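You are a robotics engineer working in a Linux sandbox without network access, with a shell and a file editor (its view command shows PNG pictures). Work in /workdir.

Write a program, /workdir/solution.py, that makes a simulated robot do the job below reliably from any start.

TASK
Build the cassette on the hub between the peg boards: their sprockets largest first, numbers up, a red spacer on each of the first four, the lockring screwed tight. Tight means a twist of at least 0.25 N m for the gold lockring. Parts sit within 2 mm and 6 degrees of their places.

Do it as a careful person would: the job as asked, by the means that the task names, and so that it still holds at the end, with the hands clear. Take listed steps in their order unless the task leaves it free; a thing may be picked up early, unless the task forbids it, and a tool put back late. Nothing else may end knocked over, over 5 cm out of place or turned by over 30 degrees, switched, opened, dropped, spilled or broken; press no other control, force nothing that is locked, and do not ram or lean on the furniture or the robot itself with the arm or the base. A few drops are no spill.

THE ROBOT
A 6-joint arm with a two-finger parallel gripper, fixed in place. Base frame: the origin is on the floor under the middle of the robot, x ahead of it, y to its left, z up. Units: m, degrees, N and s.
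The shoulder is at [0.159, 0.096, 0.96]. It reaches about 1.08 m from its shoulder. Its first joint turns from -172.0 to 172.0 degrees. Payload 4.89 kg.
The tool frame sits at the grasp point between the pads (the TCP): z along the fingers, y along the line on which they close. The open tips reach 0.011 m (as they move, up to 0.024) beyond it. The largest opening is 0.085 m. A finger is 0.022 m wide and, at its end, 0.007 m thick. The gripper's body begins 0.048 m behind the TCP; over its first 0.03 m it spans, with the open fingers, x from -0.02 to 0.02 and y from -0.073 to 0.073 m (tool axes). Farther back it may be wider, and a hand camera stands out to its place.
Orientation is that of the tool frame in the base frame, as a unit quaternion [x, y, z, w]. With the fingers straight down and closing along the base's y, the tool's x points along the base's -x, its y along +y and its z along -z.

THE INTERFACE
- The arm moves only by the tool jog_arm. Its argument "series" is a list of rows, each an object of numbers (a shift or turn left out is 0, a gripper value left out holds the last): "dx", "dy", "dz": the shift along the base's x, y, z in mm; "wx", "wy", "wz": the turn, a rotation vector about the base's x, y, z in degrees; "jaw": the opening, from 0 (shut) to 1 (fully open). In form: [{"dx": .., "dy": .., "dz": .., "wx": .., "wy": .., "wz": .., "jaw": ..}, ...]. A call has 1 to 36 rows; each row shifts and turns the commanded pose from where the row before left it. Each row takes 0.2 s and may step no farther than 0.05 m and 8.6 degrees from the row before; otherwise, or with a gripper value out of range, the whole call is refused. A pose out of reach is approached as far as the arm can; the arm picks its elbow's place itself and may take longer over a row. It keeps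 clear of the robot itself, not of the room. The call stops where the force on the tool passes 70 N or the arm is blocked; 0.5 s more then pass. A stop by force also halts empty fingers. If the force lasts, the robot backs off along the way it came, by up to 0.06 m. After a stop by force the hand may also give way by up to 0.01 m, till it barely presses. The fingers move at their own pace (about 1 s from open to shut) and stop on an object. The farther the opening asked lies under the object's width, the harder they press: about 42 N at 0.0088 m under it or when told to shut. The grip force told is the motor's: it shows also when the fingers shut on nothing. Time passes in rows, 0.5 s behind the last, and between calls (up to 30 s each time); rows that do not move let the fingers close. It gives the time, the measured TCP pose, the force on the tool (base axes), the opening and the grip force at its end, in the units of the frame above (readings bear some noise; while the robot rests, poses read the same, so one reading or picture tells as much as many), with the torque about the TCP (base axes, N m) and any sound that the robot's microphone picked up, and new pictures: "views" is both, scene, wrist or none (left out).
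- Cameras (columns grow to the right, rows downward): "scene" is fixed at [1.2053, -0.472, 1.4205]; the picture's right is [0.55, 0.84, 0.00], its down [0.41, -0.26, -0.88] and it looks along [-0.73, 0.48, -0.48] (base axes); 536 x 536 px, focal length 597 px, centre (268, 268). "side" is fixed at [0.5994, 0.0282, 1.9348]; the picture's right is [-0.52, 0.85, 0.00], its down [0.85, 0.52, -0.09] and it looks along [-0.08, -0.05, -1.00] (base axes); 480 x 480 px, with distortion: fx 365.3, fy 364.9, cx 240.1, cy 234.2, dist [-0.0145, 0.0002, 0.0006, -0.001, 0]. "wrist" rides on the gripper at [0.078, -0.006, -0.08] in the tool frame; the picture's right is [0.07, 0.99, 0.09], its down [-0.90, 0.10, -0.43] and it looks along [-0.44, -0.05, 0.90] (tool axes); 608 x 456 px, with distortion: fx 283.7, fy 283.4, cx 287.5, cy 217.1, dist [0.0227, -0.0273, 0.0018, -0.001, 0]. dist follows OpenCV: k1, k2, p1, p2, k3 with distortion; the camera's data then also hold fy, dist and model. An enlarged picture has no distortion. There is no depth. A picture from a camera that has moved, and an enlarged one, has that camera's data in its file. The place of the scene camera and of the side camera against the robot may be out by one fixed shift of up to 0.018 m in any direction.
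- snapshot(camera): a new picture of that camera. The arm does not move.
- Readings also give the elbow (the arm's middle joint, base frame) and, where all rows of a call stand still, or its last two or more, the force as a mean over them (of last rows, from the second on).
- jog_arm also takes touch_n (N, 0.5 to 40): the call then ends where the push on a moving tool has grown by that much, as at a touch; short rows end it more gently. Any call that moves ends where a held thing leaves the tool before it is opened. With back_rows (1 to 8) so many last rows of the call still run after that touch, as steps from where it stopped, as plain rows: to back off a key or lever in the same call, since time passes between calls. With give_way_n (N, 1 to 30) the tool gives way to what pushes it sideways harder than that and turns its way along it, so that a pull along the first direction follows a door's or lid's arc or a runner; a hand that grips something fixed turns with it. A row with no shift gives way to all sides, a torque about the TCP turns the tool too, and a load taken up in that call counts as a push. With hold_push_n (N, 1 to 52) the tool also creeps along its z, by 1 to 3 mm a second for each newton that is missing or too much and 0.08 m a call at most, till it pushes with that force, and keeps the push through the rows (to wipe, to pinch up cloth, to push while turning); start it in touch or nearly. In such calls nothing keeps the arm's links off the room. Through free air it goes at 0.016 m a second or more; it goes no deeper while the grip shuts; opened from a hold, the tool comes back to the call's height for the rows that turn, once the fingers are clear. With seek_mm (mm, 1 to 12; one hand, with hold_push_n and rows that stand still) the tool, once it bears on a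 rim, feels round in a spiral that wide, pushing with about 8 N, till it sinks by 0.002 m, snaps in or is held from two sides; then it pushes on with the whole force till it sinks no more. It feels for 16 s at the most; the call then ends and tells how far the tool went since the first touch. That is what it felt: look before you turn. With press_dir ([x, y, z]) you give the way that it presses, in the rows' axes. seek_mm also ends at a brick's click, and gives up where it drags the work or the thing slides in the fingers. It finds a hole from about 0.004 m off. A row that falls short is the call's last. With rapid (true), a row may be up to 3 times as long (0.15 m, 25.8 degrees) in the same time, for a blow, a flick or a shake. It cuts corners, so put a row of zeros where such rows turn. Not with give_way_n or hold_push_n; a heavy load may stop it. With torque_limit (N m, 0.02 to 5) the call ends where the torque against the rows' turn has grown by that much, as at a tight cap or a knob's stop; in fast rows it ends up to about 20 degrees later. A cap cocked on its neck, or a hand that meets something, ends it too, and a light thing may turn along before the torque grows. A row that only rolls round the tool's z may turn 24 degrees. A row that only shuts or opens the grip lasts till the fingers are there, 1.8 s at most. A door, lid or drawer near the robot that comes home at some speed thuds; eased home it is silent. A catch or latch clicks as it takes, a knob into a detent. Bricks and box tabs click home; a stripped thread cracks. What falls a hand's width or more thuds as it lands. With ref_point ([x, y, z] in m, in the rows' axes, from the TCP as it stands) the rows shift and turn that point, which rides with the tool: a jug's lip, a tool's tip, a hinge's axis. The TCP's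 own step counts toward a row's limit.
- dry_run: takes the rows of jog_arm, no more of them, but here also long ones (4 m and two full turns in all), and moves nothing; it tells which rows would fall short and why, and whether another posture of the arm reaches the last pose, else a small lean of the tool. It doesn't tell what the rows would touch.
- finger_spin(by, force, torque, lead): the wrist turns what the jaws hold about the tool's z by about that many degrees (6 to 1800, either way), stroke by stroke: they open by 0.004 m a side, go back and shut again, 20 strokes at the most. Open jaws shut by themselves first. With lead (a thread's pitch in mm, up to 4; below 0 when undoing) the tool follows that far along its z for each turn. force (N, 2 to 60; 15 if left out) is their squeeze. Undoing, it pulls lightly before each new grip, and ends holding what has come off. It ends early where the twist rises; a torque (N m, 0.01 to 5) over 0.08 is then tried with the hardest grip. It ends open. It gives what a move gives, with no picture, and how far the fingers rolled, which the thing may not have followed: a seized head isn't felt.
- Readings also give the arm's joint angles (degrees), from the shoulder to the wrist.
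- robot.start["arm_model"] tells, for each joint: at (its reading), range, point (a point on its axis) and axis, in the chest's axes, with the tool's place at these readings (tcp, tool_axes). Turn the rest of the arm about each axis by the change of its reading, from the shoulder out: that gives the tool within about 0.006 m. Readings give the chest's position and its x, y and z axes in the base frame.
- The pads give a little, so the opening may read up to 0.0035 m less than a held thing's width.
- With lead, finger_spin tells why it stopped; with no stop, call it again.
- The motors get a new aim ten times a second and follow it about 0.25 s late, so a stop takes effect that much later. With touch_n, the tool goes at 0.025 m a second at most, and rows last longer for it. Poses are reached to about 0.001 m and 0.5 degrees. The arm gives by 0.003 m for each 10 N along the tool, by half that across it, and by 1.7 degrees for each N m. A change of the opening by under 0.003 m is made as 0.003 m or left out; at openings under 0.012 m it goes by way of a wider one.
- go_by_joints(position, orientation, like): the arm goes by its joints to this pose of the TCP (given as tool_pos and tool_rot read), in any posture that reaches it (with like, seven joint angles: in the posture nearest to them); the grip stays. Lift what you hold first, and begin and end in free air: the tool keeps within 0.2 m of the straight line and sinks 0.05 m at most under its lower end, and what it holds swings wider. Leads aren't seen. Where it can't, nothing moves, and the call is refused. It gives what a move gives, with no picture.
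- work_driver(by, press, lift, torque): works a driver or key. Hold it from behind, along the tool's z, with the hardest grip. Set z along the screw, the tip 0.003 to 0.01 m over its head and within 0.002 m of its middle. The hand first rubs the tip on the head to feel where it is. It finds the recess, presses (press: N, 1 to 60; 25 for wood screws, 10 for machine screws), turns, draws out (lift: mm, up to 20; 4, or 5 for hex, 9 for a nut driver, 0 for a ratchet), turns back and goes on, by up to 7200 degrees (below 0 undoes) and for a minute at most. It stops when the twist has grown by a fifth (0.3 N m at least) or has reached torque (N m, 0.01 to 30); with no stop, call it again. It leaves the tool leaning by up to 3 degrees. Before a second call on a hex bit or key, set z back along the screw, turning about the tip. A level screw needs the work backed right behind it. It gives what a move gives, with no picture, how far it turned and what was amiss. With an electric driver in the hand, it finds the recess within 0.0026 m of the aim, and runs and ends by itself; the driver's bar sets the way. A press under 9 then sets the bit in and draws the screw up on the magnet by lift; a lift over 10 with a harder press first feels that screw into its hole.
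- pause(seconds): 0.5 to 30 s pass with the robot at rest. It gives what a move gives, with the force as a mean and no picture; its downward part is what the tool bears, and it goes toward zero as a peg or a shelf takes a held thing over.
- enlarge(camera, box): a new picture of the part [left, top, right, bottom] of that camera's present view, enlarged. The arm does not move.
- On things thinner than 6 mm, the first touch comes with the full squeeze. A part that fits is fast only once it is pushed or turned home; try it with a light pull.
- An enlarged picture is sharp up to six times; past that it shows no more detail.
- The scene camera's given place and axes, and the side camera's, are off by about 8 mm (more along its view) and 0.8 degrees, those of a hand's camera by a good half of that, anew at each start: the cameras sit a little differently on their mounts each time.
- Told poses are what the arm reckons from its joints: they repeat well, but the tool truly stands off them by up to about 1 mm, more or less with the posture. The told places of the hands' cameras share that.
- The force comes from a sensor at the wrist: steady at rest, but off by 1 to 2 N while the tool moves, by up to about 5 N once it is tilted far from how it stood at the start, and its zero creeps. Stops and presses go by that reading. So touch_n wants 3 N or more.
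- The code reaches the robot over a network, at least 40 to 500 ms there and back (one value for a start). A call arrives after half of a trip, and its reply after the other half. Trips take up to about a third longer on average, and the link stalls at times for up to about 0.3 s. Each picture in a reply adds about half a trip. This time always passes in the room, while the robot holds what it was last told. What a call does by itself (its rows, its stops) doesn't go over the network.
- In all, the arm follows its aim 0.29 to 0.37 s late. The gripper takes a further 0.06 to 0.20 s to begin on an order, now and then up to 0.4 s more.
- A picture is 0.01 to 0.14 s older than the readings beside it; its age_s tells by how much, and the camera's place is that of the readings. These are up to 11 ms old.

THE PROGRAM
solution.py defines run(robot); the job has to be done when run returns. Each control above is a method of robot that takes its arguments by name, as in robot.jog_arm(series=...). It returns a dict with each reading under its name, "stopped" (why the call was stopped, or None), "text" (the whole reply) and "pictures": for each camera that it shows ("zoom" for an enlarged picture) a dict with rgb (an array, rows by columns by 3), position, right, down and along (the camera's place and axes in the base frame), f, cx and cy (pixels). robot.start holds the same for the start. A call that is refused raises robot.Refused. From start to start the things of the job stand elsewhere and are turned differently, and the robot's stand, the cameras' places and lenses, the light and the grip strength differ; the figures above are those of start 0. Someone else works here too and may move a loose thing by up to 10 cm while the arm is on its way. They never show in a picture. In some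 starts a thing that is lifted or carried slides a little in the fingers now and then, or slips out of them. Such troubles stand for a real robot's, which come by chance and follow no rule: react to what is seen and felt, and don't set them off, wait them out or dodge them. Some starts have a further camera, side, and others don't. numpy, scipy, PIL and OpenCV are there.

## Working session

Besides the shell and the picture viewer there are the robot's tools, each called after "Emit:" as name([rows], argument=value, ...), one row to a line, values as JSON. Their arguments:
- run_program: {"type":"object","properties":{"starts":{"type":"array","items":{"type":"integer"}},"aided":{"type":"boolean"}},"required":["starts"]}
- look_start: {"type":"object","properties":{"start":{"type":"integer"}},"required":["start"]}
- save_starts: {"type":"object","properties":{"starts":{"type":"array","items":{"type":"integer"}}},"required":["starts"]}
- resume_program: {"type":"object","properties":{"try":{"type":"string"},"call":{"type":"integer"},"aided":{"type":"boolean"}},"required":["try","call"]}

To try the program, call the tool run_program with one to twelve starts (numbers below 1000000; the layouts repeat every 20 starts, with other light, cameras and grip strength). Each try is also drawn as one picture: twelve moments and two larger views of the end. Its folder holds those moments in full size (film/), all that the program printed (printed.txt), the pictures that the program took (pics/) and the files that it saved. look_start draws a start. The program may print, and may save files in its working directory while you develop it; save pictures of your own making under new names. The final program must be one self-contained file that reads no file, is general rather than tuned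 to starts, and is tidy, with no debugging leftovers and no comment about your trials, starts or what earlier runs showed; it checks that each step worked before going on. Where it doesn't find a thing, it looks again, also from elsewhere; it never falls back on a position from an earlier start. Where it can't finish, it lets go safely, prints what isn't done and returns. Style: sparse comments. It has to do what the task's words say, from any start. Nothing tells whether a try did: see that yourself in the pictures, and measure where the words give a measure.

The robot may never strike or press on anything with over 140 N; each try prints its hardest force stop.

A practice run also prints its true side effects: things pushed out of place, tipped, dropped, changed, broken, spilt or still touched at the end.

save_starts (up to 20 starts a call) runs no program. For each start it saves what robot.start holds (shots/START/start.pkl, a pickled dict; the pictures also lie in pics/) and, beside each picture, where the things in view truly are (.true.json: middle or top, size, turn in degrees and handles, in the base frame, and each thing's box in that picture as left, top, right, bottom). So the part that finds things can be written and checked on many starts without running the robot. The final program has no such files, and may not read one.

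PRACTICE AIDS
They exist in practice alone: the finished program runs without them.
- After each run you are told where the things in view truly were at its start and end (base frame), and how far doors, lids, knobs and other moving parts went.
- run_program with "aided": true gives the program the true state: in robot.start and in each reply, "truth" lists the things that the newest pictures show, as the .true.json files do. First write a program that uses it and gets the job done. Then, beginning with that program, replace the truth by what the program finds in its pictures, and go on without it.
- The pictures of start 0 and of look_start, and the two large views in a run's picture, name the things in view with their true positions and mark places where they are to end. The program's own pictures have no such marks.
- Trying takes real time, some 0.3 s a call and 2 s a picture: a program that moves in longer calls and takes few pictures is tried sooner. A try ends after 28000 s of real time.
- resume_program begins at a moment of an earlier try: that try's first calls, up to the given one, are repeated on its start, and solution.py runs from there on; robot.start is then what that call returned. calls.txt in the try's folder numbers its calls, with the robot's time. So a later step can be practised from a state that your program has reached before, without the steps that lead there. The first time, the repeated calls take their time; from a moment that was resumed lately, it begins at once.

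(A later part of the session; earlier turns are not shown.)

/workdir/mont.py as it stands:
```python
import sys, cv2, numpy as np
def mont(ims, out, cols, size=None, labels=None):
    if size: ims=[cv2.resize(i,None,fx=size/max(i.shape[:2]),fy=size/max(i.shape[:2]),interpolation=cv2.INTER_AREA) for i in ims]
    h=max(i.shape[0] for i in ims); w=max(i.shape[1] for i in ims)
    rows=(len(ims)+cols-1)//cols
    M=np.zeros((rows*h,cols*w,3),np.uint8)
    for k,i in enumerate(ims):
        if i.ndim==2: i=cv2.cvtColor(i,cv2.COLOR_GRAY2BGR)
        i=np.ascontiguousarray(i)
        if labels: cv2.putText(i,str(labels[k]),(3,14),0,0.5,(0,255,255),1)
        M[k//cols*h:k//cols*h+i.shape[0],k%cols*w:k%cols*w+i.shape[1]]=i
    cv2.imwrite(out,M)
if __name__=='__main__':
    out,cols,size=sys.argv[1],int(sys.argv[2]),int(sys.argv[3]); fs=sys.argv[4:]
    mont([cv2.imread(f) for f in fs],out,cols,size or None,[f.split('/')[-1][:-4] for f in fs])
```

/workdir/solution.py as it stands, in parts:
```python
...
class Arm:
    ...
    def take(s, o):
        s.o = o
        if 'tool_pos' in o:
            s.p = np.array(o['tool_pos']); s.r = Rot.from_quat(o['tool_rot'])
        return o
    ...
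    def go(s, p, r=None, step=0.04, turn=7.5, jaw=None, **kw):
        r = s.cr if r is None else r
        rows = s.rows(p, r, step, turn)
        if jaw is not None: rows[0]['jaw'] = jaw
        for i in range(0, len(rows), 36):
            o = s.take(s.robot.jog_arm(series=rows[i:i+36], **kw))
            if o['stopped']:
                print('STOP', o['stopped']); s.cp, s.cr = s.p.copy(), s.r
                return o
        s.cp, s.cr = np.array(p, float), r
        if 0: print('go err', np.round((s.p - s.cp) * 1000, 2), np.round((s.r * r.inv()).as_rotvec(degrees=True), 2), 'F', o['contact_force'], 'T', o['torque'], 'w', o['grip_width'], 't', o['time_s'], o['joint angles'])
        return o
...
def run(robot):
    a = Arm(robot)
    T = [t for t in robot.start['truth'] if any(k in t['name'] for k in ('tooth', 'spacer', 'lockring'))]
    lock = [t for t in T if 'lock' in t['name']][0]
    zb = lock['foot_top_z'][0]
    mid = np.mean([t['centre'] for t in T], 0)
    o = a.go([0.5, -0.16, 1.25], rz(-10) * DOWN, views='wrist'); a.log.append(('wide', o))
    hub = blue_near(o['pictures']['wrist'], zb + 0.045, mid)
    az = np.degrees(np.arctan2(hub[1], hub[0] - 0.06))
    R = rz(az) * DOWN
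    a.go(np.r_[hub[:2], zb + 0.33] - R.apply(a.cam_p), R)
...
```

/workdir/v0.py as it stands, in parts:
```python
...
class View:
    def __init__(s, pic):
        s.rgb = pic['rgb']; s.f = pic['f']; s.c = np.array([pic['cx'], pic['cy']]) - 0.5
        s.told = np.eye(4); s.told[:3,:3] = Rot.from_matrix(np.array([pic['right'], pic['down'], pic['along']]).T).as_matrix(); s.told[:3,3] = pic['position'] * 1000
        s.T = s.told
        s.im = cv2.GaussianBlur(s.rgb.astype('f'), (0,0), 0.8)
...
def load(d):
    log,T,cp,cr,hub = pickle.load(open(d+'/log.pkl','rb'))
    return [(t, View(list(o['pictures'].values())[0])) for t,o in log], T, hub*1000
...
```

View /workdir/view/a.png

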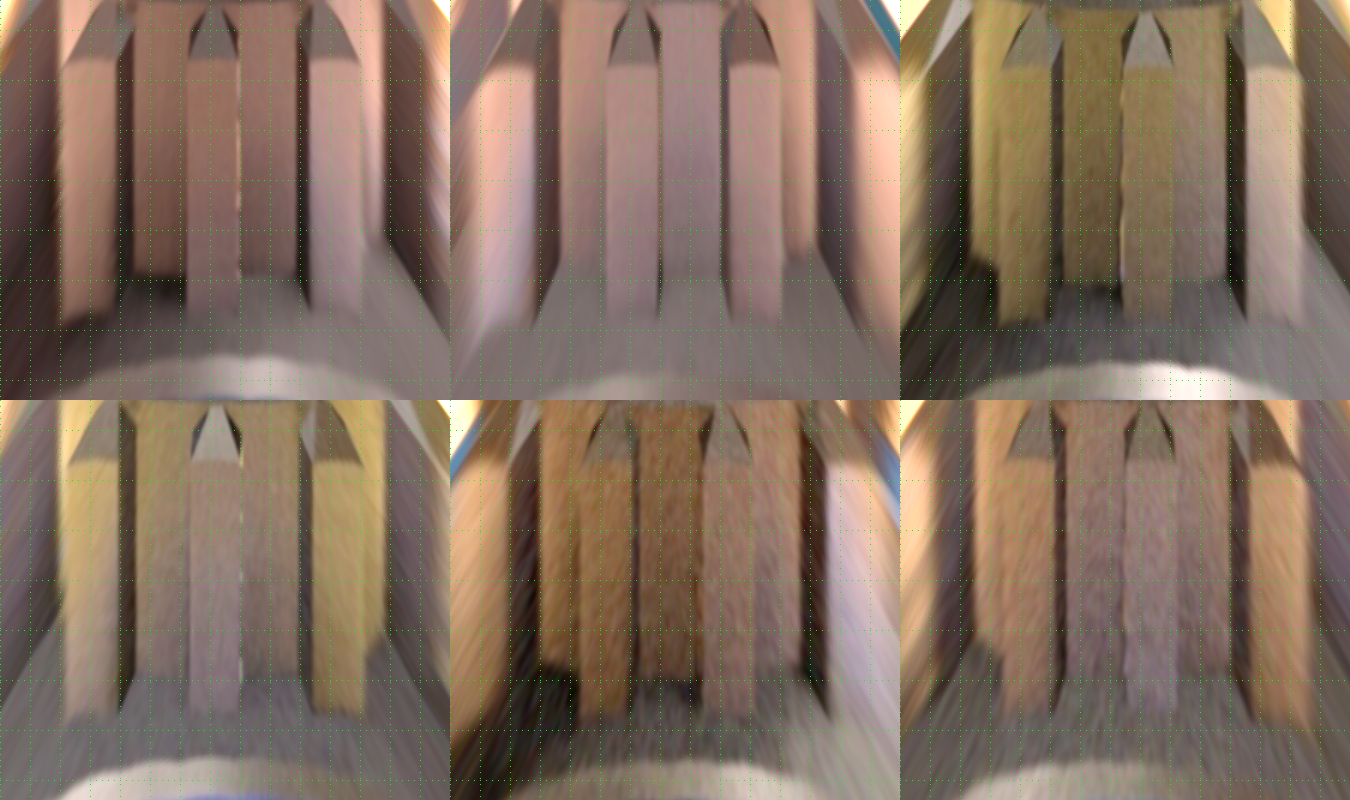

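```bash
cd /workdir && mkdir -p src && cat > src/a_vision.py <<'E'
"""Builds a six-speed cassette on its hub. Lengths are in mm, angles in degrees."""
import cv2
import numpy as np
from numpy.linalg import inv, norm
from scipy.optimize import least_squares
from scipy.spatial.transform import Rotation

TEETH = (21, 19, 17, 15, 13, 11)
SPACERS = 4
SPLINE_PITCH = 40.0

# Nominal sizes; their common scale is measured on the hub.
HUB_HEIGHT, HUB_RADIUS, HUB_BORE, HUB_SEAT = 106.0, 15.3, 12.5, 28.5
FLANGE_RADIUS, FLANGE_DEPTH = 28.1, 38.2
SPLINE_RADIUS, SPLINE_HALF_WIDTH = 16.7, 2.4
PLATE, GAP = 1.8, 3.2
LOW_PEG, HIGH_PEG = 21.5, 48.5


# ---------------------------------------------------------------- geometry

def frame(place=(0, 0, 0), turn=(0, 0, 0)):
    pose = np.eye(4)
    pose[:3, :3] = Rotation.from_rotvec(turn, degrees=True).as_matrix()
    pose[:3, 3] = place
    return pose


def spin(angle, place=(0, 0, 0)):
    return frame(place, (0, 0, angle))


def raised(pose, height):
    return frame((0, 0, height)) @ pose


def put(pose, points):
    return np.asarray(points) @ pose[:3, :3].T + pose[:3, 3]


def turn_between(start, end):
    return Rotation.from_matrix(end[:3, :3] @ start[:3, :3].T).as_rotvec(degrees=True)


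def yaw_of(pose):
    return np.degrees(np.arctan2(pose[1, 0] - pose[0, 1], pose[0, 0] + pose[1, 1]))


def tilt_of(pose):
    return np.degrees(np.arccos(np.clip(pose[2, 2], -1, 1)))


def wrap(angle, period):
    return (angle + period / 2) % period - period / 2


def polar(radius, angle, z=0.0):
    angle = np.radians(angle)
    return np.stack(np.broadcast_arrays(radius * np.cos(angle), radius * np.sin(angle), z), -1)


def circle(radius, z=0.0, count=90):
    """An outline: rows of a point and its tangent."""
    angles = np.arange(count) * 360 / count + 0.7
    return np.hstack([polar(radius, angles, z), polar(1, angles + 90)])


def toothed(count, half_profile):
    """An outline that repeats a mirrored profile of (share of the pitch, radius)."""
    profile = sorted(set(half_profile) | {(-share, radius) for share, radius in half_profile})
    corners = np.array([polar(radius, (k + share) * 360 / count)
                        for k in range(count) for share, radius in profile])
    rows = []
    for corner, side in zip(corners, np.roll(corners, -1, 0) - corners):
        pieces = max(2, round(norm(side) / 1.4))
        rows += [np.r_[corner + side * (k + 0.8) / (pieces + 0.6), side / norm(side)] for k in range(pieces)]
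    return np.array(rows)


def scaled(outline, scale):
    return outline * [scale, scale, scale, 1, 1, 1]


def moved(pose, outline):
    return np.hstack([put(pose, outline[:, :3]), outline[:, 3:] @ pose[:3, :3].T])


class Part:
    """A ring-shaped part. Its frame lies in the middle of its top face, x through a lug."""

    def __init__(self, kind, scale, teeth=0):
        self.kind, self.teeth = kind, teeth
        self.name = f"{teeth}T sprocket" if teeth else kind
        if kind == "sprocket":
            radius = 1.965 * teeth + 1.92
            rim = toothed(teeth, [(0, radius - 4.25), (0.16, radius - 3.58), (0.415, radius)])
            bore = toothed(9, [(0, 15.78), (0.22, 15.82), (0.252, 17.22), (0.42, 17.22)])
            height, band = PLATE + GAP * (teeth == TEETH[-1]), PLATE
            face = (17.2 + radius - 4.25) / 2
        elif kind == "spacer":
            radius, height, band, face = 20.87, GAP, GAP, 19.0
            rim, bore = circle(radius), circle(17.2)
        else:
            radius, height, band, face = 19.55, 17.7, 11.0, 14.0
            rim, bore = circle(radius), circle(8.6, count=60)
        self.rim, self.bore = scaled(rim, scale), scaled(bore, scale)
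        self.outline = np.vstack([self.rim, self.bore])
        self.face = circle(face * scale)[:, :3]
        self.radius, self.height, self.band = radius * scale, height * scale, band * scale


# ------------------------------------------------------------------ vision

def camera_pose(picture):
    pose = frame(np.asarray(picture["position"]) * 1000)
    axes = np.column_stack([picture["right"], picture["down"], picture["along"]])
    pose[:3, :3] = Rotation.from_matrix(axes).as_matrix()
    return pose


class View:
    """An undistorted picture; `fix` corrects the told pose of its camera."""

    def __init__(self, picture, fix):
        self.image = cv2.GaussianBlur(np.asarray(picture["rgb"], np.float32), (0, 0), 0.8)
        self.size = np.array(self.image.shape[1::-1])
        self.focal = picture["f"]
        self.centre = np.array([picture["cx"], picture["cy"]]) - 0.5
        self.told = camera_pose(picture)
        self.pose = self.told @ fix

    @property
    def eye(self):
        return self.pose[:3, 3]

    def pixels(self, points):
        local = put(inv(self.pose), points)
        return self.centre + self.focal * local[..., :2] / np.maximum(local[..., 2:], 1.0)

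    def inside(self, pixels, margin=0):
        return ((pixels >= margin) & (pixels <= self.size - 1 - margin)).all(-1)

    def colours(self, pixels, image=None):
        image = self.image if image is None else image
        pixels = np.clip(pixels, -1, 5000).astype(np.float32)
        return cv2.remap(image, pixels, None, cv2.INTER_LINEAR, borderMode=cv2.BORDER_REPLICATE)

    def flatten(self, plane, half, step):
        """A square of a plane seen straight on: its colours, its points and which are in view."""
        ticks = np.arange(-half, half + step / 2, step)
        points = put(plane, np.dstack([*np.meshgrid(ticks, ticks), np.zeros((len(ticks),) * 2)]))
        pixels = self.pixels(points)
        blur = 0.4 * step * self.focal / norm(plane[:3, 3] - self.eye)
        return self.colours(pixels, cv2.GaussianBlur(self.image, (0, 0), blur)), points, self.inside(pixels)

    def edges(self, outline, reach):
        """The best edge across each point of an outline: pixels, normals and weights."""
        pixels = self.pixels(outline[:, :3])
        along = self.pixels(outline[:, :3] + 0.1 * outline[:, 3:]) - pixels
        along /= norm(along, axis=1, keepdims=True) + 1e-9
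        normals = along[:, ::-1] * [1, -1]
        steps = np.arange(-reach - 2, reach + 3)
        line = pixels[:, None] + steps[:, None] * normals[:, None]
        profile = sum(self.colours(line + k * along[:, None]) for k in (-1.5, 0, 1.5)) / 3
        slope = norm(profile[:, 2:] - profile[:, :-2], axis=2) / 2
        before, here, after = slope[:, :-2], slope[:, 1:-1], slope[:, 2:]
        contrast = (here / (norm(profile[:, 2:-2], axis=2) + 40)) ** 2
        strength = np.where((here >= before) & (here > after), contrast / (contrast + 0.025 ** 2), 0)
        peak = 0.5 * (before - after) / np.minimum(before - 2 * here + after, -1e-6)
        shift = steps[2:-2] + np.clip(peak, -0.5, 0.5)
        best = np.arange(len(outline)), (strength * np.exp(-0.5 * (shift / reach) ** 2)).argmax(1)
        return pixels + shift[best][:, None] * normals, normals, strength[best] * self.inside(pixels, reach + 3)

    def misses(self, points, edges):
        pixels, normals, _ = edges
        return ((self.pixels(points) - pixels) * normals).sum(1)

    def support(self, outline, slack=1.2):
        """The share of an outline that lies on edges."""
        edges = self.edges(outline, 2)
        return np.mean(edges[2] * np.exp(-(self.misses(outline[:, :3], edges) / slack) ** 2))


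def hues(colours):
    """How blue and how red colours are, whatever their brightness."""
    red, green, blue = np.moveaxis(np.log(colours + 8), -1, 0)
    return blue - red, red + blue - 2 * green


def edge_field(image):
    """Edge directions as doubled angles, so that either contrast counts alike."""
    logs = np.log(image + 12)
    slope = (cv2.Sobel(logs, -1, 1, 0) + 1j * cv2.Sobel(logs, -1, 0, 1)) / 8
    return (slope ** 2).sum(2) / ((abs(slope) ** 2).sum(2) + 0.07 ** 2)


def match(view, plane, half, step, outline, sizes=(1.0,), turns=(0.0,), count=1):
    """Rough (score, pose) pairs of a flat outline that lies parallel to a plane."""
    extent = norm(outline[:, :2], axis=1).max() * max(sizes)
    image, points, seen = view.flatten(plane, half + extent, step)
    field = edge_field(image) * seen
    border = int(extent / step) + 2
    best = np.full(seen.shape, -1.0)
    choice = np.zeros(seen.shape + (2,))
    for size in sizes:
        for turn in turns:
            shape = moved(spin(turn), scaled(outline, size))
            kernel = np.zeros((2 * border + 1,) * 2, np.complex64)
            cells = np.round(shape[:, 1::-1] / step).astype(int) + border
            np.add.at(kernel, tuple(cells.T), -(shape[:, 3] + 1j * shape[:, 4]) ** 2 / len(shape))
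            score = sum(cv2.filter2D(np.ascontiguousarray(half_of(field)), -1, half_of(kernel),
                                     borderType=cv2.BORDER_CONSTANT) for half_of in (np.real, np.imag))
            choice[score > best] = size, turn
            best = np.maximum(best, score)
    found = []
    for _ in range(count):
        cell = np.unravel_index(best.argmax(), best.shape)
        size, turn = choice[cell]
        pose = plane @ spin(turn)
        pose[:3, 3] = view.eye + (points[cell] - view.eye) / size
        found.append((best[cell], pose))
        best[norm(points - points[cell], axis=2) < extent / 2] = -1
    return found


def match_part(view, part, plane, half, step, sizes, count=1):
    turns = np.arange(8) * 45 / part.teeth if part.teeth else (0.0,)
    return match(view, plane, half, step, part.rim if part.teeth else part.outline, sizes, turns, count)


def refine(views, outline, pose, reaches, stiffness=0.05):
    """Pulls an outline onto the edges of the views; `stiffness` resists tilting it."""
    for reach in reaches:
        found = [view.edges(moved(pose, outline), reach) for view in views]

        def errors(x):
            points = put(pose @ frame(x[:3], x[3:]), outline[:, :3])
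            misses = [view.misses(points, edges) * edges[2] for view, edges in zip(views, found)]
            return np.concatenate(misses + [0.05 * x, np.tile(stiffness * x[3:5], 10)])

        x = least_squares(errors, np.zeros(6), loss="cauchy", f_scale=reach / 4, max_nfev=12).x
        pose = pose @ frame(x[:3], x[3:])
    return pose


def fit_part(view, part, pose, stiffness=0.05):
    """The exact pose of a part from a rough one, and how well the picture bears it out."""
    first = part.rim if part.teeth else part.outline
    pose = refine([view], first, pose, (5, 3), max(stiffness, 0.3))
    if part.teeth:
        turned = [pose @ spin(k * 360 / part.teeth) for k in range(part.teeth)]
        pose = max(turned, key=lambda option: view.support(moved(option, part.bore), 2.0))
    pose = refine([view], part.outline, pose, (3, 2, 2), stiffness)
    return view.support(moved(pose, part.outline)), pose


def colour_fits(view, part, pose):
    """Whether the face has the part's colour, judged against the wood around it."""
    face = np.median(view.colours(view.pixels(put(pose, part.face))[None])[0], axis=0)
    sample = view.image[::8, ::8].reshape(-1, 3)
    wood = np.median(sample[sample[:, 0] - sample[:, 2] >= np.median(sample[:, 0] - sample[:, 2])], axis=0)
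    blue, red = np.subtract(hues(face), hues(wood))
    if part.kind == "spacer":
        return red > 0.3
    if part.kind == "lockring":
        return red < -0.12
    return blue > 0.15 and face[2] > 0.3 * wood[2]


def hub_top(scale):
    return scaled(np.vstack([circle(HUB_BORE), circle(HUB_RADIUS)]), scale)


def blue_spots(view, plane, half):
    """Middles of the hub-sized blue patches on a plane."""
    step = 2.0
    image, points, seen = view.flatten(plane, half, step)
    blue = hues(image)[0]
    mask = ((blue > max(np.median(blue[seen]) + 0.9, 0.0)) & seen).astype(np.uint8)
    count, labels, stats, _ = cv2.connectedComponentsWithStats(cv2.morphologyEx(mask, cv2.MORPH_CLOSE, np.ones((5, 5))))
    return [points[labels == k].mean(0) for k in range(1, count)
            if stats[k, 4] * step ** 2 > 500 and 35 < stats[k, 2:4].max() * step < 150]


def calibrate(views, guess):
    """Finds the hub's top, the parts' scale and the camera's true seat from views of the hub."""
    sizes = np.arange(0.84, 1.19, 0.02)
    rough = [view.pixels(match(view, frame(guess), 25, 0.4, hub_top(1), sizes)[0][1][:3, 3]) for view in views]
    outline = np.vstack([hub_top(1), circle(FLANGE_RADIUS, -FLANGE_DEPTH, 24)])

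    def apply(x):
        for view in views:
            view.pose = view.told @ frame(x[:3], x[3:6])
        return [x[:3] / 4, x[3:6] / 0.5]

    def centre_errors(x):
        return np.concatenate(apply(x) + [view.pixels(x[6:9]) - pixel for view, pixel in zip(views, rough)])

    def shape(x, lines=outline):
        return moved(frame(x[6:9]), scaled(lines, x[9] / 100))

    x = least_squares(centre_errors, np.r_[np.zeros(6), guess], loss="soft_l1").x
    apply(x)
    options = [np.r_[x, percent] for percent in np.arange(90, 110, 0.5)]
    x = max(options, key=lambda option: sum(view.support(shape(option), 2.5) for view in views))
    for reach in (6, 4, 3, 2):
        found = [view.edges(shape(x), reach) for view in views]

        def edge_errors(y):
            points = shape(y)[:, :3]
            return np.concatenate(apply(y) + [view.misses(points, e) * e[2] for view, e in zip(views, found)])

        x = least_squares(edge_errors, x, loss="cauchy", max_nfev=20).x
        apply(x)
    support = np.median([view.support(shape(x, hub_top(1))) for view in views])
    return support, frame(x[:3], x[3:6]), x[6:9], x[9] / 100


def spline_angle(views, top, scale):
    """The direction of one spline, from the upright edges on the freehub's side."""
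    angles = np.arange(0, 360, 0.25)
    depths = np.arange(-25, -5, 0.25)[:, None] * scale
    total = np.zeros(len(angles))
    for view in views:
        towards = view.eye - top
        if norm(towards[:2]) < 0.4 * towards[2]:
            continue
        facing = wrap(angles - np.degrees(np.arctan2(towards[1], towards[0])), 360)
        for radius, is_foot in ((np.hypot(SPLINE_RADIUS, SPLINE_HALF_WIDTH), False), (HUB_RADIUS, True)):
            shade = np.log(view.colours(view.pixels(top + polar(radius * scale, angles, depths))).mean((0, 2)) + 5)
            slope = np.sqrt(abs(np.roll(shade, 2) - np.roll(shade, -2)))
            offset = round(np.degrees(np.arcsin(SPLINE_HALF_WIDTH / radius)) * 4)
            for side in (-1, 1):
                shown = np.clip((65 - abs(facing)) / 20, 0, 1)
                if is_foot:
                    shown = shown * np.clip(-side * facing / 20, 0, 1)
                total += shown * (np.roll(slope, -side * offset) - slope[abs(facing) < 60].mean())
    return angles[total.reshape(9, -1).sum(0).argmax()]
E
cat > t3.py <<'E'
import sys,pickle,glob,time; sys.path.insert(0,'src')
from a_vision import *
from mont import mont
np.set_printoptions(precision=2, suppress=True, linewidth=200)
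NN={'twenty-one':21,'nineteen':19,'seventeen':17,'fifteen':15,'thirteen':13,'eleven':11}
def mk(n,s):
    N=NN.get(n.split()[0],0); return Part('sprocket' if N else 'spacer' if 'red' in n else 'lockring',s,N)
for d in ['runs/003_start0']+[f'runs/004_start{i}' for i in (3,5,9,16)]:
    log,T,cp,cr,hub = pickle.load(open(d+'/log.pkl','rb'))
    pic=lambda o:list(o['pictures'].values())[0]
    V=[View(pic(o),np.eye(4)) for t,o in log if t=='hub']
    t0=time.time(); sup,fix,top,s=calibrate(V,hub*1000)
    print(d,round(sup,2),fix[:3,3],top,round(s,4),spline_angle(V,top,s),[float(spline_angle([v],top,s)) for v in V[1:7]],round(time.time()-t0,1))
    bench=top[2]-HUB_HEIGHT*s
    B=[View(pic(o),fix) for t,o in log if t=='board']
    for t,o in log:
        if t in('hub','wide','hub_far','board'): continue
        p=mk(t,s); t0=time.time(); C=[]
        for b in B:
            z=bench+LOW_PEG*s+2; r=b.pose[:3,:3]@np.r_[(b.size/2-b.centre)/b.focal,1]; c=b.eye+r*(z-b.eye[2])/r[2]
            C+=[(sc,P,b) for sc,P in match_part(b,p,frame(c),160,0.8,np.arange(0.93,1.13,0.025),3)]
        C.sort(key=lambda c:-c[0]); t1=time.time()-t0
        v=View(pic(o),fix)
        tr=min([np.array(q['centre'][:2]+[q['centre'][2]+q['size'][2]/2])*1000 for q in T if q['name']==t],key=lambda c:np.linalg.norm(v.pixels(c)-[304,227]))
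        sc,P=match_part(v,p,frame(tr+[3,2,2]),12,0.4,np.arange(0.96,1.041,0.01))[0]
        su,Q=fit_part(v,p,P)
        print('  ',p.name.ljust(13),' '.join(f'{c[0]:.2f}{"+" if colour_fits(c[2],p,c[1]) else "-"}' for c in C[:5]),C[0][1][:3,3]-tr if p.teeth else '',f'{t1:.1f}s | {sc:.2f} {su:.2f}',Q[:3,3]-tr,f'tilt {tilt_of(Q):.2f} yaw {wrap(yaw_of(Q)-[q["yaw"] for q in T if q["name"]==t][0],40):.1f}',colour_fits(v,p,Q))
E
python3 t3.py
```

```text
runs/003_start0 0.75 [-4.05 -1.96 -0.88] [674.26 -18.96 989.16] 1.0013 18.5 [18.5, 18.75, 19.0, 18.5, 18.0, 19.0] 1.0
   spacer        0.92+ 0.88+ 0.87+ 0.87+ 0.52-  0.3s | 0.95 0.91 [ 0.57  0.69 -0.22] tilt 0.16 yaw -8.9 True
   19T sprocket  0.69+ 0.37+ 0.29+ 0.24+ 0.19+ [-1.8   0.86  2.55] 1.8s | 0.75 0.81 [-0.21  0.34  1.03] tilt 0.21 yaw -0.1 True
   15T sprocket  0.57+ 0.38+ 0.30+ 0.30+ 0.26+ [-1.28 -0.41  2.07] 2.9s | 0.68 0.85 [0.02 0.15 0.61] tilt 0.22 yaw -0.4 True
   11T sprocket  0.52+ 0.38+ 0.34+ 0.33+ 0.32+ [-1.01 -1.33  5.94] 2.1s | 0.61 0.79 [-0.13 -0.06  0.74] tilt 0.24 yaw 0.5 True
   lockring      0.71- 0.65- 0.63- 0.56- 0.42-  0.3s | 0.85 0.67 [ 0.87  0.14 -0.97] tilt 0.26 yaw 0.7 True
   17T sprocket  0.65+ 0.35+ 0.34+ 0.24+ 0.21+ [-1.23  0.07  2.07] 3.5s | 0.64 0.84 [-0.46  0.04  0.66] tilt 0.07 yaw 0.1 True
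   13T sprocket  0.61+ 0.35+ 0.35+ 0.31+ 0.30+ [ 0.49 -0.57  2.07] 2.5s | 0.84 0.79 [0.5  0.2  0.78] tilt 0.24 yaw 0.2 True
   21T sprocket  0.68+ 0.32+ 0.28+ 0.19+ 0.19+ [-1.79 -0.83  2.56] 1.7s | 0.71 0.84 [-0.59  0.04  0.89] tilt 0.18 yaw 0.1 True
runs/004_start3 0.84 [ 1.47 -0.83 -7.67] [ 522.5  -275.97  978.93] 0.9601 8.5 [8.75, 9.0, 8.25, 8.5, 8.5, 8.5] 1.0
   spacer        0.92+ 0.91+ 0.90+ 0.88+ 0.50-  0.3s | 0.93 0.88 [ 0.8  -0.97 -0.1 ] tilt 0.33 yaw 18.1 True
   19T sprocket  0.65+ 0.41+ 0.33+ 0.27+ 0.25+ [ 3.24 -2.14 -3.31] 3.6s | 0.76 0.84 [ 0.84 -0.97 -0.15] tilt 0.25 yaw 0.2 True
   15T sprocket  0.51+ 0.35+ 0.33+ 0.28+ 0.27+ [ 0.65 -0.65  1.34] 2.8s | 0.69 0.79 [ 1.23  0.12 -0.24] tilt 0.25 yaw -0.1 True
   11T sprocket  0.55+ 0.37+ 0.33- 0.33+ 0.31- [-0.11 -2.38  6.3 ] 2.2s | 0.55 0.75 [ 0.61 -0.91  0.85] tilt 0.11 yaw -0.5 True
   lockring      0.70- 0.70- 0.69- 0.67- 0.42-  0.3s | 0.73 0.61 [ 0.77 -0.6   0.08] tilt 1.10 yaw -8.3 True
   17T sprocket  0.66+ 0.36+ 0.33+ 0.30+ 0.25+ [-0.5   0.16  1.33] 3.4s | 0.76 0.74 [ 0.67  0.36 -0.61] tilt 0.13 yaw 0.1 True
   13T sprocket  0.50+ 0.35+ 0.33+ 0.30+ 0.27+ [ 0.93 -0.14  1.33] 2.3s | 0.57 0.75 [1.15 0.11 0.12] tilt 0.09 yaw -0.6 True
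   21T sprocket  0.55+ 0.32+ 0.30+ 0.28+ 0.23+ [ 3.37  1.32 -3.4 ] 1.6s | 0.55 0.78 [ 0.53  0.42 -0.42] tilt 0.02 yaw -0.3 True
runs/004_start5 0.73 [-2.31 -6.66  6.83] [ 735.15 -117.42  992.26] 0.9702 19.5 [20.0, 19.0, 19.25, 20.0, 19.5, 18.5] 1.0
   21T sprocket  0.73+ 0.29+ 0.26+ 0.24+ 0.20+ [-0.46  0.91  2.31] 1.6s | 0.72 0.83 [0.26 0.79 0.84] tilt 0.07 yaw 0.4 True
   spacer        0.97+ 0.93+ 0.86+ 0.83+ 0.48-  0.3s | 0.95 0.89 [-0.04  0.48 -0.55] tilt 0.20 yaw -9.6 True
   15T sprocket  0.60+ 0.38+ 0.30+ 0.29+ 0.27+ [ 0.04 -0.33  1.75] 2.7s | 0.88 0.81 [ 0.62 -0.14  0.39] tilt 0.23 yaw 0.1 True
   lockring      0.72- 0.70- 0.65- 0.63- 0.42-  0.3s | 0.82 0.68 [ 0.56  0.17 -1.23] tilt 0.14 yaw 10.3 True
   17T sprocket  0.70+ 0.34+ 0.28+ 0.28+ 0.27+ [-1.24  0.34  1.74] 3.4s | 0.83 0.79 [ 0.11 -0.02  0.32] tilt 0.15 yaw 0.4 True
   11T sprocket  0.82+ 0.40+ 0.36+ 0.33- 0.33+ [-1.85 -0.11  5.37] 2.2s | 0.67 0.73 [-0.   -0.07  0.46] tilt 0.28 yaw -0.0 True
   13T sprocket  0.57+ 0.37+ 0.36+ 0.34+ 0.28+ [ 1.63  1.58 -5.74] 2.5s | 0.69 0.81 [0.07 0.67 0.5 ] tilt 0.22 yaw 0.3 True
   19T sprocket  0.63+ 0.35+ 0.34+ 0.26+ 0.23+ [-1.82 -0.22  2.3 ] 3.6s | 0.73 0.76 [0.23 0.22 0.63] tilt 0.17 yaw 0.1 True
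runs/004_start9 0.8 [-0.64 -2.94  6.43] [ 593.55 -390.31  996.87] 1.0224 2.5 [3.5, 2.25, 2.0, 2.25, 2.0, 3.25] 1.0
   19T sprocket  0.74+ 0.42+ 0.38+ 0.28+ 0.27+ [-0.06  0.37  0.99] 1.7s | 0.80 0.85 [ 0.84 -0.11  0.51] tilt 0.13 yaw 0.4 True
   11T sprocket  0.87+ 0.38+ 0.35- 0.33- 0.33+ [-0.81  1.38  5.72] 2.1s | 0.71 0.75 [-0.05  0.54  1.12] tilt 0.31 yaw 0.4 True
   spacer        0.96+ 0.93+ 0.92+ 0.87+ 0.55+  0.3s | 0.95 0.88 [ 0.51 -0.12 -0.17] tilt 0.14 yaw -18.0 True
   15T sprocket  0.56+ 0.35+ 0.34+ 0.33+ 0.26+ [-0.94 -0.1   0.97] 3.8s | 0.53 0.82 [ 0.66  0.07 -0.28] tilt 0.09 yaw 0.4 True
   lockring      0.65- 0.63- 0.61- 0.61- 0.41-  0.3s | 0.75 0.59 [ 0.56  0.64 -0.75] tilt 0.54 yaw -3.7 True
   17T sprocket  0.59+ 0.42+ 0.35+ 0.32+ 0.26+ [-0.72  1.16  0.97] 3.3s | 0.53 0.79 [ 0.42  0.17 -0.56] tilt 0.07 yaw 0.1 True
   21T sprocket  0.60+ 0.32+ 0.31+ 0.24+ 0.19+ [-0.79 -0.03  0.92] 1.7s | 0.58 0.81 [ 0.08 -0.12  0.33] tilt 0.17 yaw 0.2 True
   13T sprocket  0.65+ 0.37+ 0.33+ 0.31+ 0.28+ [-0.44  0.28  0.97] 2.5s | 0.59 0.77 [ 0.22  0.51 -0.07] tilt 0.24 yaw 0.2 True
runs/004_start16 0.82 [-1.91 -5.1  -0.7 ] [ 689.64 -233.59  977.65] 0.9521 11.25 [11.0, 11.25, 11.0, 11.25, 11.0, 11.0] 1.0
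   15T sprocket  0.66+ 0.39+ 0.34+ 0.33- 0.30+ [ 1.7  -0.88 -3.54] 2.6s | 0.77 0.78 [-0.11  0.07  0.13] tilt 0.08 yaw 0.1 True
   11T sprocket  0.89+ 0.37- 0.34- 0.34- 0.33+ [-1.34  1.67  5.45] 2.1s | 0.82 0.81 [0.68 0.27 0.2 ] tilt 0.30 yaw -0.6 True
   spacer        0.97+ 0.96+ 0.95+ 0.92+ 0.59-  0.3s | 0.96 0.91 [ 0.76 -0.24 -0.57] tilt 0.04 yaw 4.9 True
   17T sprocket  0.58+ 0.38+ 0.33+ 0.32+ 0.29+ [-1.42 -0.89  1.7 ] 3.1s | 0.83 0.81 [ 0.1  -0.03 -0.27] tilt 0.05 yaw 0.1 True
   lockring      0.71- 0.71- 0.71- 0.70- 0.54-  0.3s | 0.79 0.61 [ 0.77  0.47 -0.77] tilt 0.86 yaw 5.6 True
   19T sprocket  0.63+ 0.62+ 0.36+ 0.32+ 0.21- [-1.43  0.87  1.7 ] 3.6s | 0.59 0.73 [-0.03  0.61  0.11] tilt 0.04 yaw -0.3 True
   13T sprocket  0.54+ 0.40+ 0.37+ 0.37+ 0.30+ [ 2.05  1.08 -5.95] 2.3s | 0.71 0.76 [0.4  0.25 0.37] tilt 0.05 yaw -0.1 True
   21T sprocket  0.59+ 0.53+ 0.39+ 0.22+ 0.21- [-1.03 -0.19  2.82] 1.6s | 0.67 0.81 [ 0.64  0.94 -0.24] tilt 0.05 yaw 0.2 True
```

```bash
cd /workdir && cat > src/b_arm.py <<'E'


# --------------------------------------------------------------------- arm

OPENING = 85.1
DOWN = frame(turn=(0, 180, 0))


class Trouble(Exception):
    """A step did not work out."""


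def tip_reach(opening):
    """How far the fingertips stand out beyond the TCP."""
    return 11 + np.sqrt(57.15 ** 2 - (opening / 2 - 5) ** 2) - 43.1


def upright(place, yaw):
    return spin(yaw, place) @ DOWN


def heading(tool):
    return yaw_of(tool @ DOWN)


class Arm:
    def __init__(self, robot):
        self.robot = robot
        self.read(robot.start)
        self.lens = robot.snapshot(camera="wrist")["pictures"]["wrist"]
        self.aim = self.pose.copy()
        self.mount = inv(self.pose) @ camera_pose(self.lens)
        self.fix = np.eye(4)

    def read(self, reply):
        self.reply = reply
        self.pose = frame(np.multiply(reply["tool_pos"], 1000), Rotation.from_quat(reply["tool_rot"]).as_rotvec(degrees=True))
        self.force = np.array(reply.get("mean force", reply["contact_force"]))
        self.opening = reply["grip_width"] * 1000

    def move(self, *poses, step=30.0, rest=1, **options):
        """Goes straight from pose to pose; tells whether it got to the last."""
        rows, aims = [], [self.aim]
        for pose in poses:
            start = aims[-1]
            shift, turn = pose[:3, 3] - start[:3, 3], turn_between(start, pose)
            count = int(np.ceil(max(norm(shift) / step, norm(turn) / 7.5, 1)))
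            for k in range(1, count + 1):
                rows.append(dict(zip(("dx", "dy", "dz", "wx", "wy", "wz"), (np.r_[shift, turn] / count).tolist())))
                aims.append(frame(start[:3, 3] + shift * k / count, turn * k / count) @ frame(-start[:3, 3]) @ start)
        rows += [{"dx": 0.0}] * rest
        aims += aims[-1:] * rest
        for first in range(0, len(rows), 36):
            self.read(self.robot.jog_arm(series=rows[first:first + 36], **options))
            self.aim = aims[min(first + 36, len(rows))].copy()
            lag = self.pose[:3, 3] - self.aim[:3, 3]
            if self.reply["stopped"] or norm(lag) > 3 + 0.35 * norm(self.force) or norm(turn_between(self.pose, self.aim)) > 3:
                self.aim = self.pose.copy()
                return False
        if rest and norm(self.force) < 2.5:
            self.aim[:3, 3] += 0.2 * lag
        return True

    def go(self, *poses, **options):
        if not self.move(*poses, **options):
            raise Trouble(self.reply["stopped"] or "a pose was out of reach")

    def grip(self, opening):
        self.read(self.robot.jog_arm(series=[{"jaw": float(np.clip(opening / OPENING, 0, 1))}, {"dx": 0.0}]))
        if self.reply["stopped"]:
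            self.aim = self.pose.copy()

    def look(self, target=None, radius=0.0):
        """The hand camera's picture, enlarged round a point if one is given."""
        size = np.array(self.lens["rgb"].shape[1::-1])
        middle, half = size / 2, size / 2 - [8, 6]
        if target is not None:
            local = put(inv(self.pose @ self.mount @ self.fix), target + circle(radius)[:, :3])
            pixels = [self.lens["cx"], self.lens["cy"]] + self.lens["f"] * local[:, :2] / np.maximum(local[:, 2:], 20)
            half = half * np.clip((np.ptp(pixels, axis=0) / 2 / half).max(), 0.17, 1)
            middle = np.clip((pixels.min(0) + pixels.max(0)) / 2, half, size - half)
        box = np.round(np.r_[middle - half, middle + half]).astype(int).tolist()
        view = View(self.robot.enlarge(camera="wrist", box=box)["pictures"]["zoom"], self.fix)
        self.pose = view.told @ inv(self.mount)
        return view
E
cat > src/c_job.py <<'E'


# --------------------------------------------------------------------- job

class Job:
    def __init__(self, robot):
        self.arm = Arm(robot)
        self.surveys = []

    def find_hub(self):
        arm = self.arm
        bench = 880.0
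        spacer = Part("spacer", 1.0)
        blues, reds = [], []
        side = 1 if arm.pose[1, 3] > 0 else -1
        for yaw in (30 * side, 0, -30 * side):
            arm.go(upright(polar(460, yaw, bench + 350), yaw))
            view = arm.look()
            blues += blue_spots(view, spin(yaw, polar(620, yaw, bench + 45)), 380)
            for score, pose in match_part(view, spacer, spin(yaw, polar(620, yaw, bench + 25)), 380, 1.5, (0.93, 1.0, 1.07), 12):
                if score > 0.3 and colour_fits(view, spacer, pose) and all(norm(pose[:2, 3] - red) > 35 for red in reds):
                    reds.append((view.eye + (pose[:3, 3] - view.eye) * (bench + 25 - view.eye[2]) / (pose[2, 3] - view.eye[2]))[:2])
        print('blues', np.round(blues).tolist(), 'reds', np.round(reds).tolist())
        reds = np.array(reds)
        spot = min(blues, key=lambda b: norm(b[:2] - np.mean(reds, 0)))
        line = np.linalg.svd(reds - reds.mean(0))[2][0]
        self.yaw = yaw = wrap(np.degrees(np.arctan2(line[1], line[0])) + 90, 180)
        tool = upright((0, 0, 0), yaw)
        eye = (tool @ arm.mount)[:3, 3]
        arm.go(upright(spot + [0, 0, 270] - eye, yaw))
        view = arm.look(spot, 70)
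        score, top = match(view, frame(spot + [0, 0, HUB_HEIGHT - FLANGE_DEPTH - 45]), 40, 0.7, circle(FLANGE_RADIUS), np.arange(0.85, 1.16, 0.02))[0]
        guess = np.r_[top[:2, 3], bench + HUB_HEIGHT]
        poses = [upright(guess + [0, 0, 140], yaw), upright(guess + [0, 0, 140] - eye, yaw)]
        for turn, lean in ((0, (0, 0)), (80, (0, 0)), (0, (22, 0)), (0, (0, -18)), (0, (-22, 0)), (-80, (0, 0))):
            poses.append(spin(yaw + turn, guess) @ frame(turn=(*lean, 0)) @ upright((0, 0, 55 if any(lean) else 42), 0))
        views = []
        for pose in poses:
            arm.go(pose, rest=2)
            views.append(arm.look(guess - [0, 0, 15], 42))
        support, arm.fix, top, self.scale = calibrate(views, guess)
        self.hub = spin(spline_angle(views, top, self.scale) + SPLINE_PITCH / 2, top)
        self.bench = top[2] - HUB_HEIGHT * self.scale
        self.level = top[2] - HUB_SEAT * self.scale
        self.cruise = top[2] + 55
        print('hub', score, support, arm.fix[:3, 3], top, self.scale, yaw_of(self.hub), 'yaw', yaw)

    def travel(self, goal, **options):
        arm = self.arm
        height = max(self.cruise, min(goal[2, 3], arm.aim[2, 3]))
        way = [raised(pose, height - pose[2, 3]) for pose in (arm.aim, goal) if pose[2, 3] < height - 1]
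        arm.go(*way, goal, **options)

    def survey(self):
        self.surveys = []
        for side in (-1, 1):
            middle = put(spin(self.yaw, (*self.hub[:2, 3], self.bench + 25)), (-40, side * 190, 0))
            self.travel(spin(self.yaw, middle) @ upright((-10, 0, 250), 0))
            self.surveys.append((self.arm.look(middle, 185), middle))

    def find(self, part):
        options = []
        for view, middle in self.surveys:
            for score, pose in match_part(view, part, frame(middle), 230, 0.9, np.arange(0.93, 1.11, 0.027), 6):
                if score > 0.35 and colour_fits(view, part, pose) and all(norm(pose[:2, 3] - t) > 30 for t in self.taken):
                    options.append((score, pose))
        score, pose = max(options, key=lambda option: option[0])
        self.travel(upright((*pose[:2, 3], self.cruise), self.yaw), rest=2)
        view = self.arm.look(pose[:3, 3], part.radius + 16)
        rough = match_part(view, part, frame(pose[:3, 3]), 14, 0.4, np.arange(0.92, 1.09, 0.015))[0][1]
        support, pose = fit_part(view, part, rough)
        print(part.name, 'found', round(score, 2), round(support, 2), pose[:3, 3], round(tilt_of(pose), 2))
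        self.taken.append(pose[:2, 3])
        return pose

    def pick(self, part, pose):
        arm = self.arm
        width, back, depth = 2 * part.radius, 0.0, part.band + 4.0
        turn = self.yaw - yaw_of(pose)
        if part.teeth:
            pitch = 360 / part.teeth
            if part.teeth == 21:
                width, back = 1.757 * part.radius, 0.355 * part.radius + 11
                turn -= wrap(turn + 180, pitch)
            else:
                turn -= wrap(turn + 90, pitch / 2)
        elif part.kind == "lockring":
            depth = part.band - 2.0
        flat = spin(yaw_of(pose), pose[:3, 3])
        tool = flat @ spin(turn) @ upright((-back, 0, tip_reach(width) - depth), 0)
        arm.grip(width + 9)
        arm.go(raised(tool, 16), rest=2)
        support, seen = fit_part(arm.look(pose[:3, 3], part.radius + 6), part, pose)
        print(' near', round(support, 2), seen[:3, 3] - pose[:3, 3], round(tilt_of(seen), 2))
        arm.go(tool, step=3, touch_n=5)
        print(' at', arm.pose[:3, 3] - tool[:3, 3], arm.force)
        arm.grip(0)
        print(' shut', arm.opening, 'expect', round(width, 1), arm.force, arm.reply['grasp_force'])
        held = inv(tool) @ flat
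        arm.go(raised(arm.aim, 12), step=4, rest=0)
        return held, width

    def in_hand(self, part, held):
        arm = self.arm
        view = arm.look((arm.pose @ held)[:3, 3], part.radius + 7)
        support, pose = fit_part(view, part, arm.pose @ held)
        if support < 0.5:
            options = [match_part(view, part, arm.pose @ frame(held[:3, 3]) @ frame(turn=(0, t, 0)) @ DOWN, 12, 0.5, np.arange(0.91, 1.1, 0.02))[0]
                       for t in (-24, -16, -8, 0, 8, 16, 24)]
            support, pose = max([(support, pose)] + [fit_part(view, part, o[1]) for o in options], key=lambda o: o[0])
        new = inv(arm.pose) @ pose
        print(' hand', round(support, 2), new[:3, 3] - held[:3, 3], turn_between(held, new), 'w', round(arm.opening, 1), 'vs hub', pose[:3, 3] - self.hub[:3, 3], round(tilt_of(pose), 1), 'F', arm.force)
        return new

    def place(self, part, held, width):
        arm = self.arm
        now = yaw_of(upright((0, 0, 0), self.yaw) @ held)
        yaw = now - wrap(now - yaw_of(self.hub), SPLINE_PITCH) if part.teeth else now
        mouth = spin(yaw, self.hub[:3, 3] + [0, 0, part.height])
        self.travel(raised(mouth, 8) @ inv(held), step=20, rest=3)
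        held = self.in_hand(part, held)
        arm.go(raised(mouth, 2.5) @ inv(held), step=3, rest=3)
        held = self.in_hand(part, held)
        ok = arm.move(raised(arm.aim, -4.5), step=1, rest=3)
        held = self.in_hand(part, held)
        if part.kind == "lockring":
            ok = arm.move(raised(arm.aim, -5), step=0.7, touch_n=4)
            print(arm.reply['stopped'])
            held = self.in_hand(part, held)
            for k in range(3):
                arm.read(arm.robot.finger_spin(by=1800, force=30, torque=0.45, lead=1.0))
                print(arm.reply['text'])
                arm.aim = arm.pose.copy()
                self.in_hand(part, held)
        else:
            tips = put(arm.pose, (0, 0, tip_reach(width)))[2]
            under = put(arm.pose @ held, (0, 0, -part.height))[2]
            drop = min(under - self.level, tips - self.floor) - 0.8
            ok = arm.move(raised(arm.aim, -drop), step=1.5, touch_n=5)
            print(' down', round(drop, 1), ok, arm.reply['stopped'])
            held = self.in_hand(part, held)
            arm.grip(width + 9)
        self.travel(upright(self.hub[:3, 3] + [0, 0, 55], self.yaw), rest=2)
        seat = spin(yaw, (*self.hub[:2, 3], self.level + (part.band if part.kind == "lockring" else part.height)))
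        view = arm.look(seat[:3, 3], part.radius + 8)
        rough = match_part(view, part, frame(seat[:3, 3]), 10, 0.4, np.arange(0.98, 1.1, 0.015))[0][1]
        support, pose = fit_part(view, part, rough)
        print(' seat', round(support, 2), pose[:3, 3] - seat[:3, 3], round(tilt_of(pose), 1), 'depth', (self.hub[2, 3] - pose[2, 3]) / self.scale)
        self.level += part.height
        if part.teeth:
            self.floor = self.level

    def build(self):
        self.find_hub()
        self.survey()
        self.taken, self.floor = [], 0
        parts = []
        for k, teeth in enumerate(TEETH):
            parts.append(Part("sprocket", self.scale, teeth))
            if k < SPACERS:
                parts.append(Part("spacer", self.scale))
        for part in parts + [Part("lockring", self.scale)]:
            self.place(part, *self.pick(part, self.find(part)))


def run(robot):
    np.set_printoptions(precision=2, suppress=True)
    try:
        Job(robot).build()
    except Trouble as trouble:
        print("not done:", trouble)
E
cat src/a_vision.py src/b_arm.py src/c_job.py > solution.py; python3 -c "import solution"
```

```text
(no output)
```

Emit:
run_program(starts=[0])

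```text
start 0: the program ran to its end; ended at 584 s after 243 calls; force stops 0; side effects: none; picture: runs/005_start0/film.png
truly, at the start (base frame, m): twenty-one tooth sprocket middle [0.629, 0.256, 0.932], turned -96.0 degrees; red cassette spacer middle [0.532, 0.153, 0.906], turned 89.0 degrees; nineteen tooth sprocket middle [0.742, -0.341, 0.932], turned -68.0 degrees; red cassette spacer middle [0.547, 0.078, 0.906], turned 75.0 degrees; seventeen tooth sprocket middle [0.647, 0.129, 0.905], turned 91.0 degrees; red cassette spacer middle [0.631, -0.356, 0.906], turned -80.0 degrees; fifteen tooth sprocket middle [0.714, -0.21, 0.905], turned -76.0 degrees; red cassette spacer middle [0.619, -0.27, 0.906], turned -81.0 degrees; thirteen tooth sprocket middle [0.521, 0.237, 0.905], turned -87.0 degrees; eleven tooth sprocket middle [0.607, -0.197, 0.907], turned 112.0 degrees; gold lockring middle [0.56, -0.078, 0.891], turned -121.0 degrees; peg board middle [0.673, -0.27, 0.909], turned -80.0 degrees
truly, at the end (base frame, m): twenty-one tooth sprocket middle [0.674, -0.019, 0.961], turned -121.0 degrees; red cassette spacer middle [0.674, -0.019, 0.964], turned 92.0 degrees; nineteen tooth sprocket middle [0.675, -0.019, 0.967], turned -81.0 degrees; red cassette spacer middle [0.674, -0.019, 0.969], turned 72.0 degrees; seventeen tooth sprocket middle [0.675, -0.019, 0.972], turned 79.0 degrees; red cassette spacer middle [0.674, -0.019, 0.98], turned -81.0 degrees; fifteen tooth sprocket middle [0.675, -0.019, 0.977], turned -81.0 degrees; red cassette spacer middle [0.675, -0.019, 0.975], turned -81.0 degrees; thirteen tooth sprocket middle [0.674, -0.019, 0.982], turned -82.0 degrees; eleven tooth sprocket middle [0.675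, -0.019, 0.986], turned 119.0 degrees; gold lockring middle [0.675, -0.019, 0.991], turned -122.0 degrees; greasy cog middle [0.833, 0.066, 0.889], turned -151.0 degrees; greasy chain middle [0.873, -0.083, 0.891], turned -11.0 degrees; peg board middle [0.588, 0.172, 0.909], turned -82.0 degrees; greasy cog middle [0.818, 0.165, 0.889], turned -171.0 degrees; peg board middle [0.673, -0.271, 0.909], turned -80.0 degrees
truly, parts that move: rim gauge arm turns from 0 (shut) to 60 (open) degrees: 60 at the start, 60 to 60 on the way, 60 at the end; bare wheel turns from 0 (shut) to 360 (open) degrees: -0 at the start, -0 to -0 on the way, -0 at the end; spares fourth drawer slides from 0 (shut) to 420 (open) mm: 0 at the start, 0 to 0 on the way, 0 at the end; hub bearing slides from 0 (shut) to 7 (open) mm: 0 at the start, 0 to 0 on the way, 0 at the end
1 -0.5]
 shut 38.800000000000004 expect 39.3 [-0.29 -0.06 -0.27] 41.7
 hand 0.58 [ 0.19  0.15 -0.73] [ 0.31 -0.15 -1.14] w 38.8 vs hub [ 0.23  0.53 26.4 ] 0.3 F [ 0.46 -0.48 -0.5 ]
 hand 0.63 [-0.12 -0.01  0.15] [-0.12 -0.1   0.59] w 38.8 vs hub [ 0.76  0.13 19.49] 0.1 F [ 0.23 -0.34 -0.57]
 hand 0.63 [ 0.02  0.   -0.03] [ 0.01  0.02 -0.22] w 38.8 vs hub [ 0.87  0.42 15.45] 0.2 F [ 0.46 -0.24 -0.53]
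stopped in row 5: the force on the tool changed by as much as was asked; the commanded pose now lies on the row's line, as far along as the tool got
 hand 0.62 [-0.02  0.    0.3 ] [ 0.04 -0.1  -0.32] w 38.8 vs hub [ 0.53  0.55 12.92] 0.1 F [-0.2 -0.4 -0.2]
time_s: 541.9
tool_pos: [0.6738, -0.0194, 1.0134]
tool_rot: [0.993, 0.122, -0.004, -0.002]
contact_force: [0.3, -0.3, -0.6]
mean force: [0.55, 0.06, -0.34]
torque: [0.06, 0.04, 0.03]
grip_width: 0.0576
grasp_force: 0.1
joint angles: [-14.4, 17.1, 0.0, 89.2, 105.8, 90.0, 151.5]
elbow: [0.1829, -0.024, 1.366]
chest position: [0.0001, 0.0001, 0.9599]
chest axes: [[1.0, 0.0, 0.0], [0.0, 1.0, 0.0], [0.0, 0.0, 1.0]]
fingers rolled: 1090.0
strokes: 7
 hand 0.72 [-0.39 -0.41  0.44] [-0.51  0.7   2.62] w 57.6 vs hub [-0.83 -0.17  9.89] 0.2 F [ 0.55  0.06 -0.34]
time_s: 566.3
tool_pos: [0.6738, -0.0191, 1.0139]
tool_rot: [-0.106, 0.994, 0.001, -0.004]
contact_force: [0.4, 0.1, -0.5]
mean force: [0.38, 0.16, -0.7]
torque: [0.0, 0.08, 0.0]
grip_width: 0.0557
grasp_force: 0.0
joint angles: [-14.3, 17.1, 0.0, 89.0, 105.6, 90.1, -26.5]
elbow: [0.1829, -0.024, 1.366]
chest position: [0.0001, 0.0001, 0.9599]
chest axes: [[1.0, 0.0, 0.0], [0.0, 1.0, 0.0], [0.0, 0.0, 1.0]]
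fingers rolled: 0.0
strokes: 2
stopped: the twist at the wrist rose to the torque asked for
 hand 0.65 [-1.1  -0.06  1.16] [-0.02 -0.16  2.29] w 55.7 vs hub [ 0.55  0.33 10.04] 0.1 F [ 0.38  0.16 -0.7 ]
time_s: 580.9
tool_pos: [0.6739, -0.0189, 1.0143]
tool_rot: [-0.097, 0.995, 0.0, -0.004]
contact_force: [0.6, -0.7, -0.7]
mean force: [0.58, -0.57, -0.74]
torque: [0.1, 0.09, 0.01]
grip_width: 0.056
grasp_force: 0.1
joint angles: [-14.3, 17.1, 0.0, 89.0, 105.7, 90.2, -25.4]
elbow: [0.1829, -0.024, 1.366]
chest position: [0.0001, 0.0001, 0.9599]
chest axes: [[1.0, 0.0, 0.0], [0.0, 1.0, 0.0], [0.0, 0.0, 1.0]]
fingers rolled: 0.0
strokes: 2
stopped: the twist at the wrist rose to the torque asked for
 hand 0.68 [-1.1  -0.06  1.4 ] [-0.15 -0.21  3.41] w 56.0 vs hub [0.6  0.33 9.89] 0.1 F [ 0.58 -0.57 -0.74]
 seat 0.66 [0.41 0.47 0.63] 0.3 depth -9.922523516980071
```

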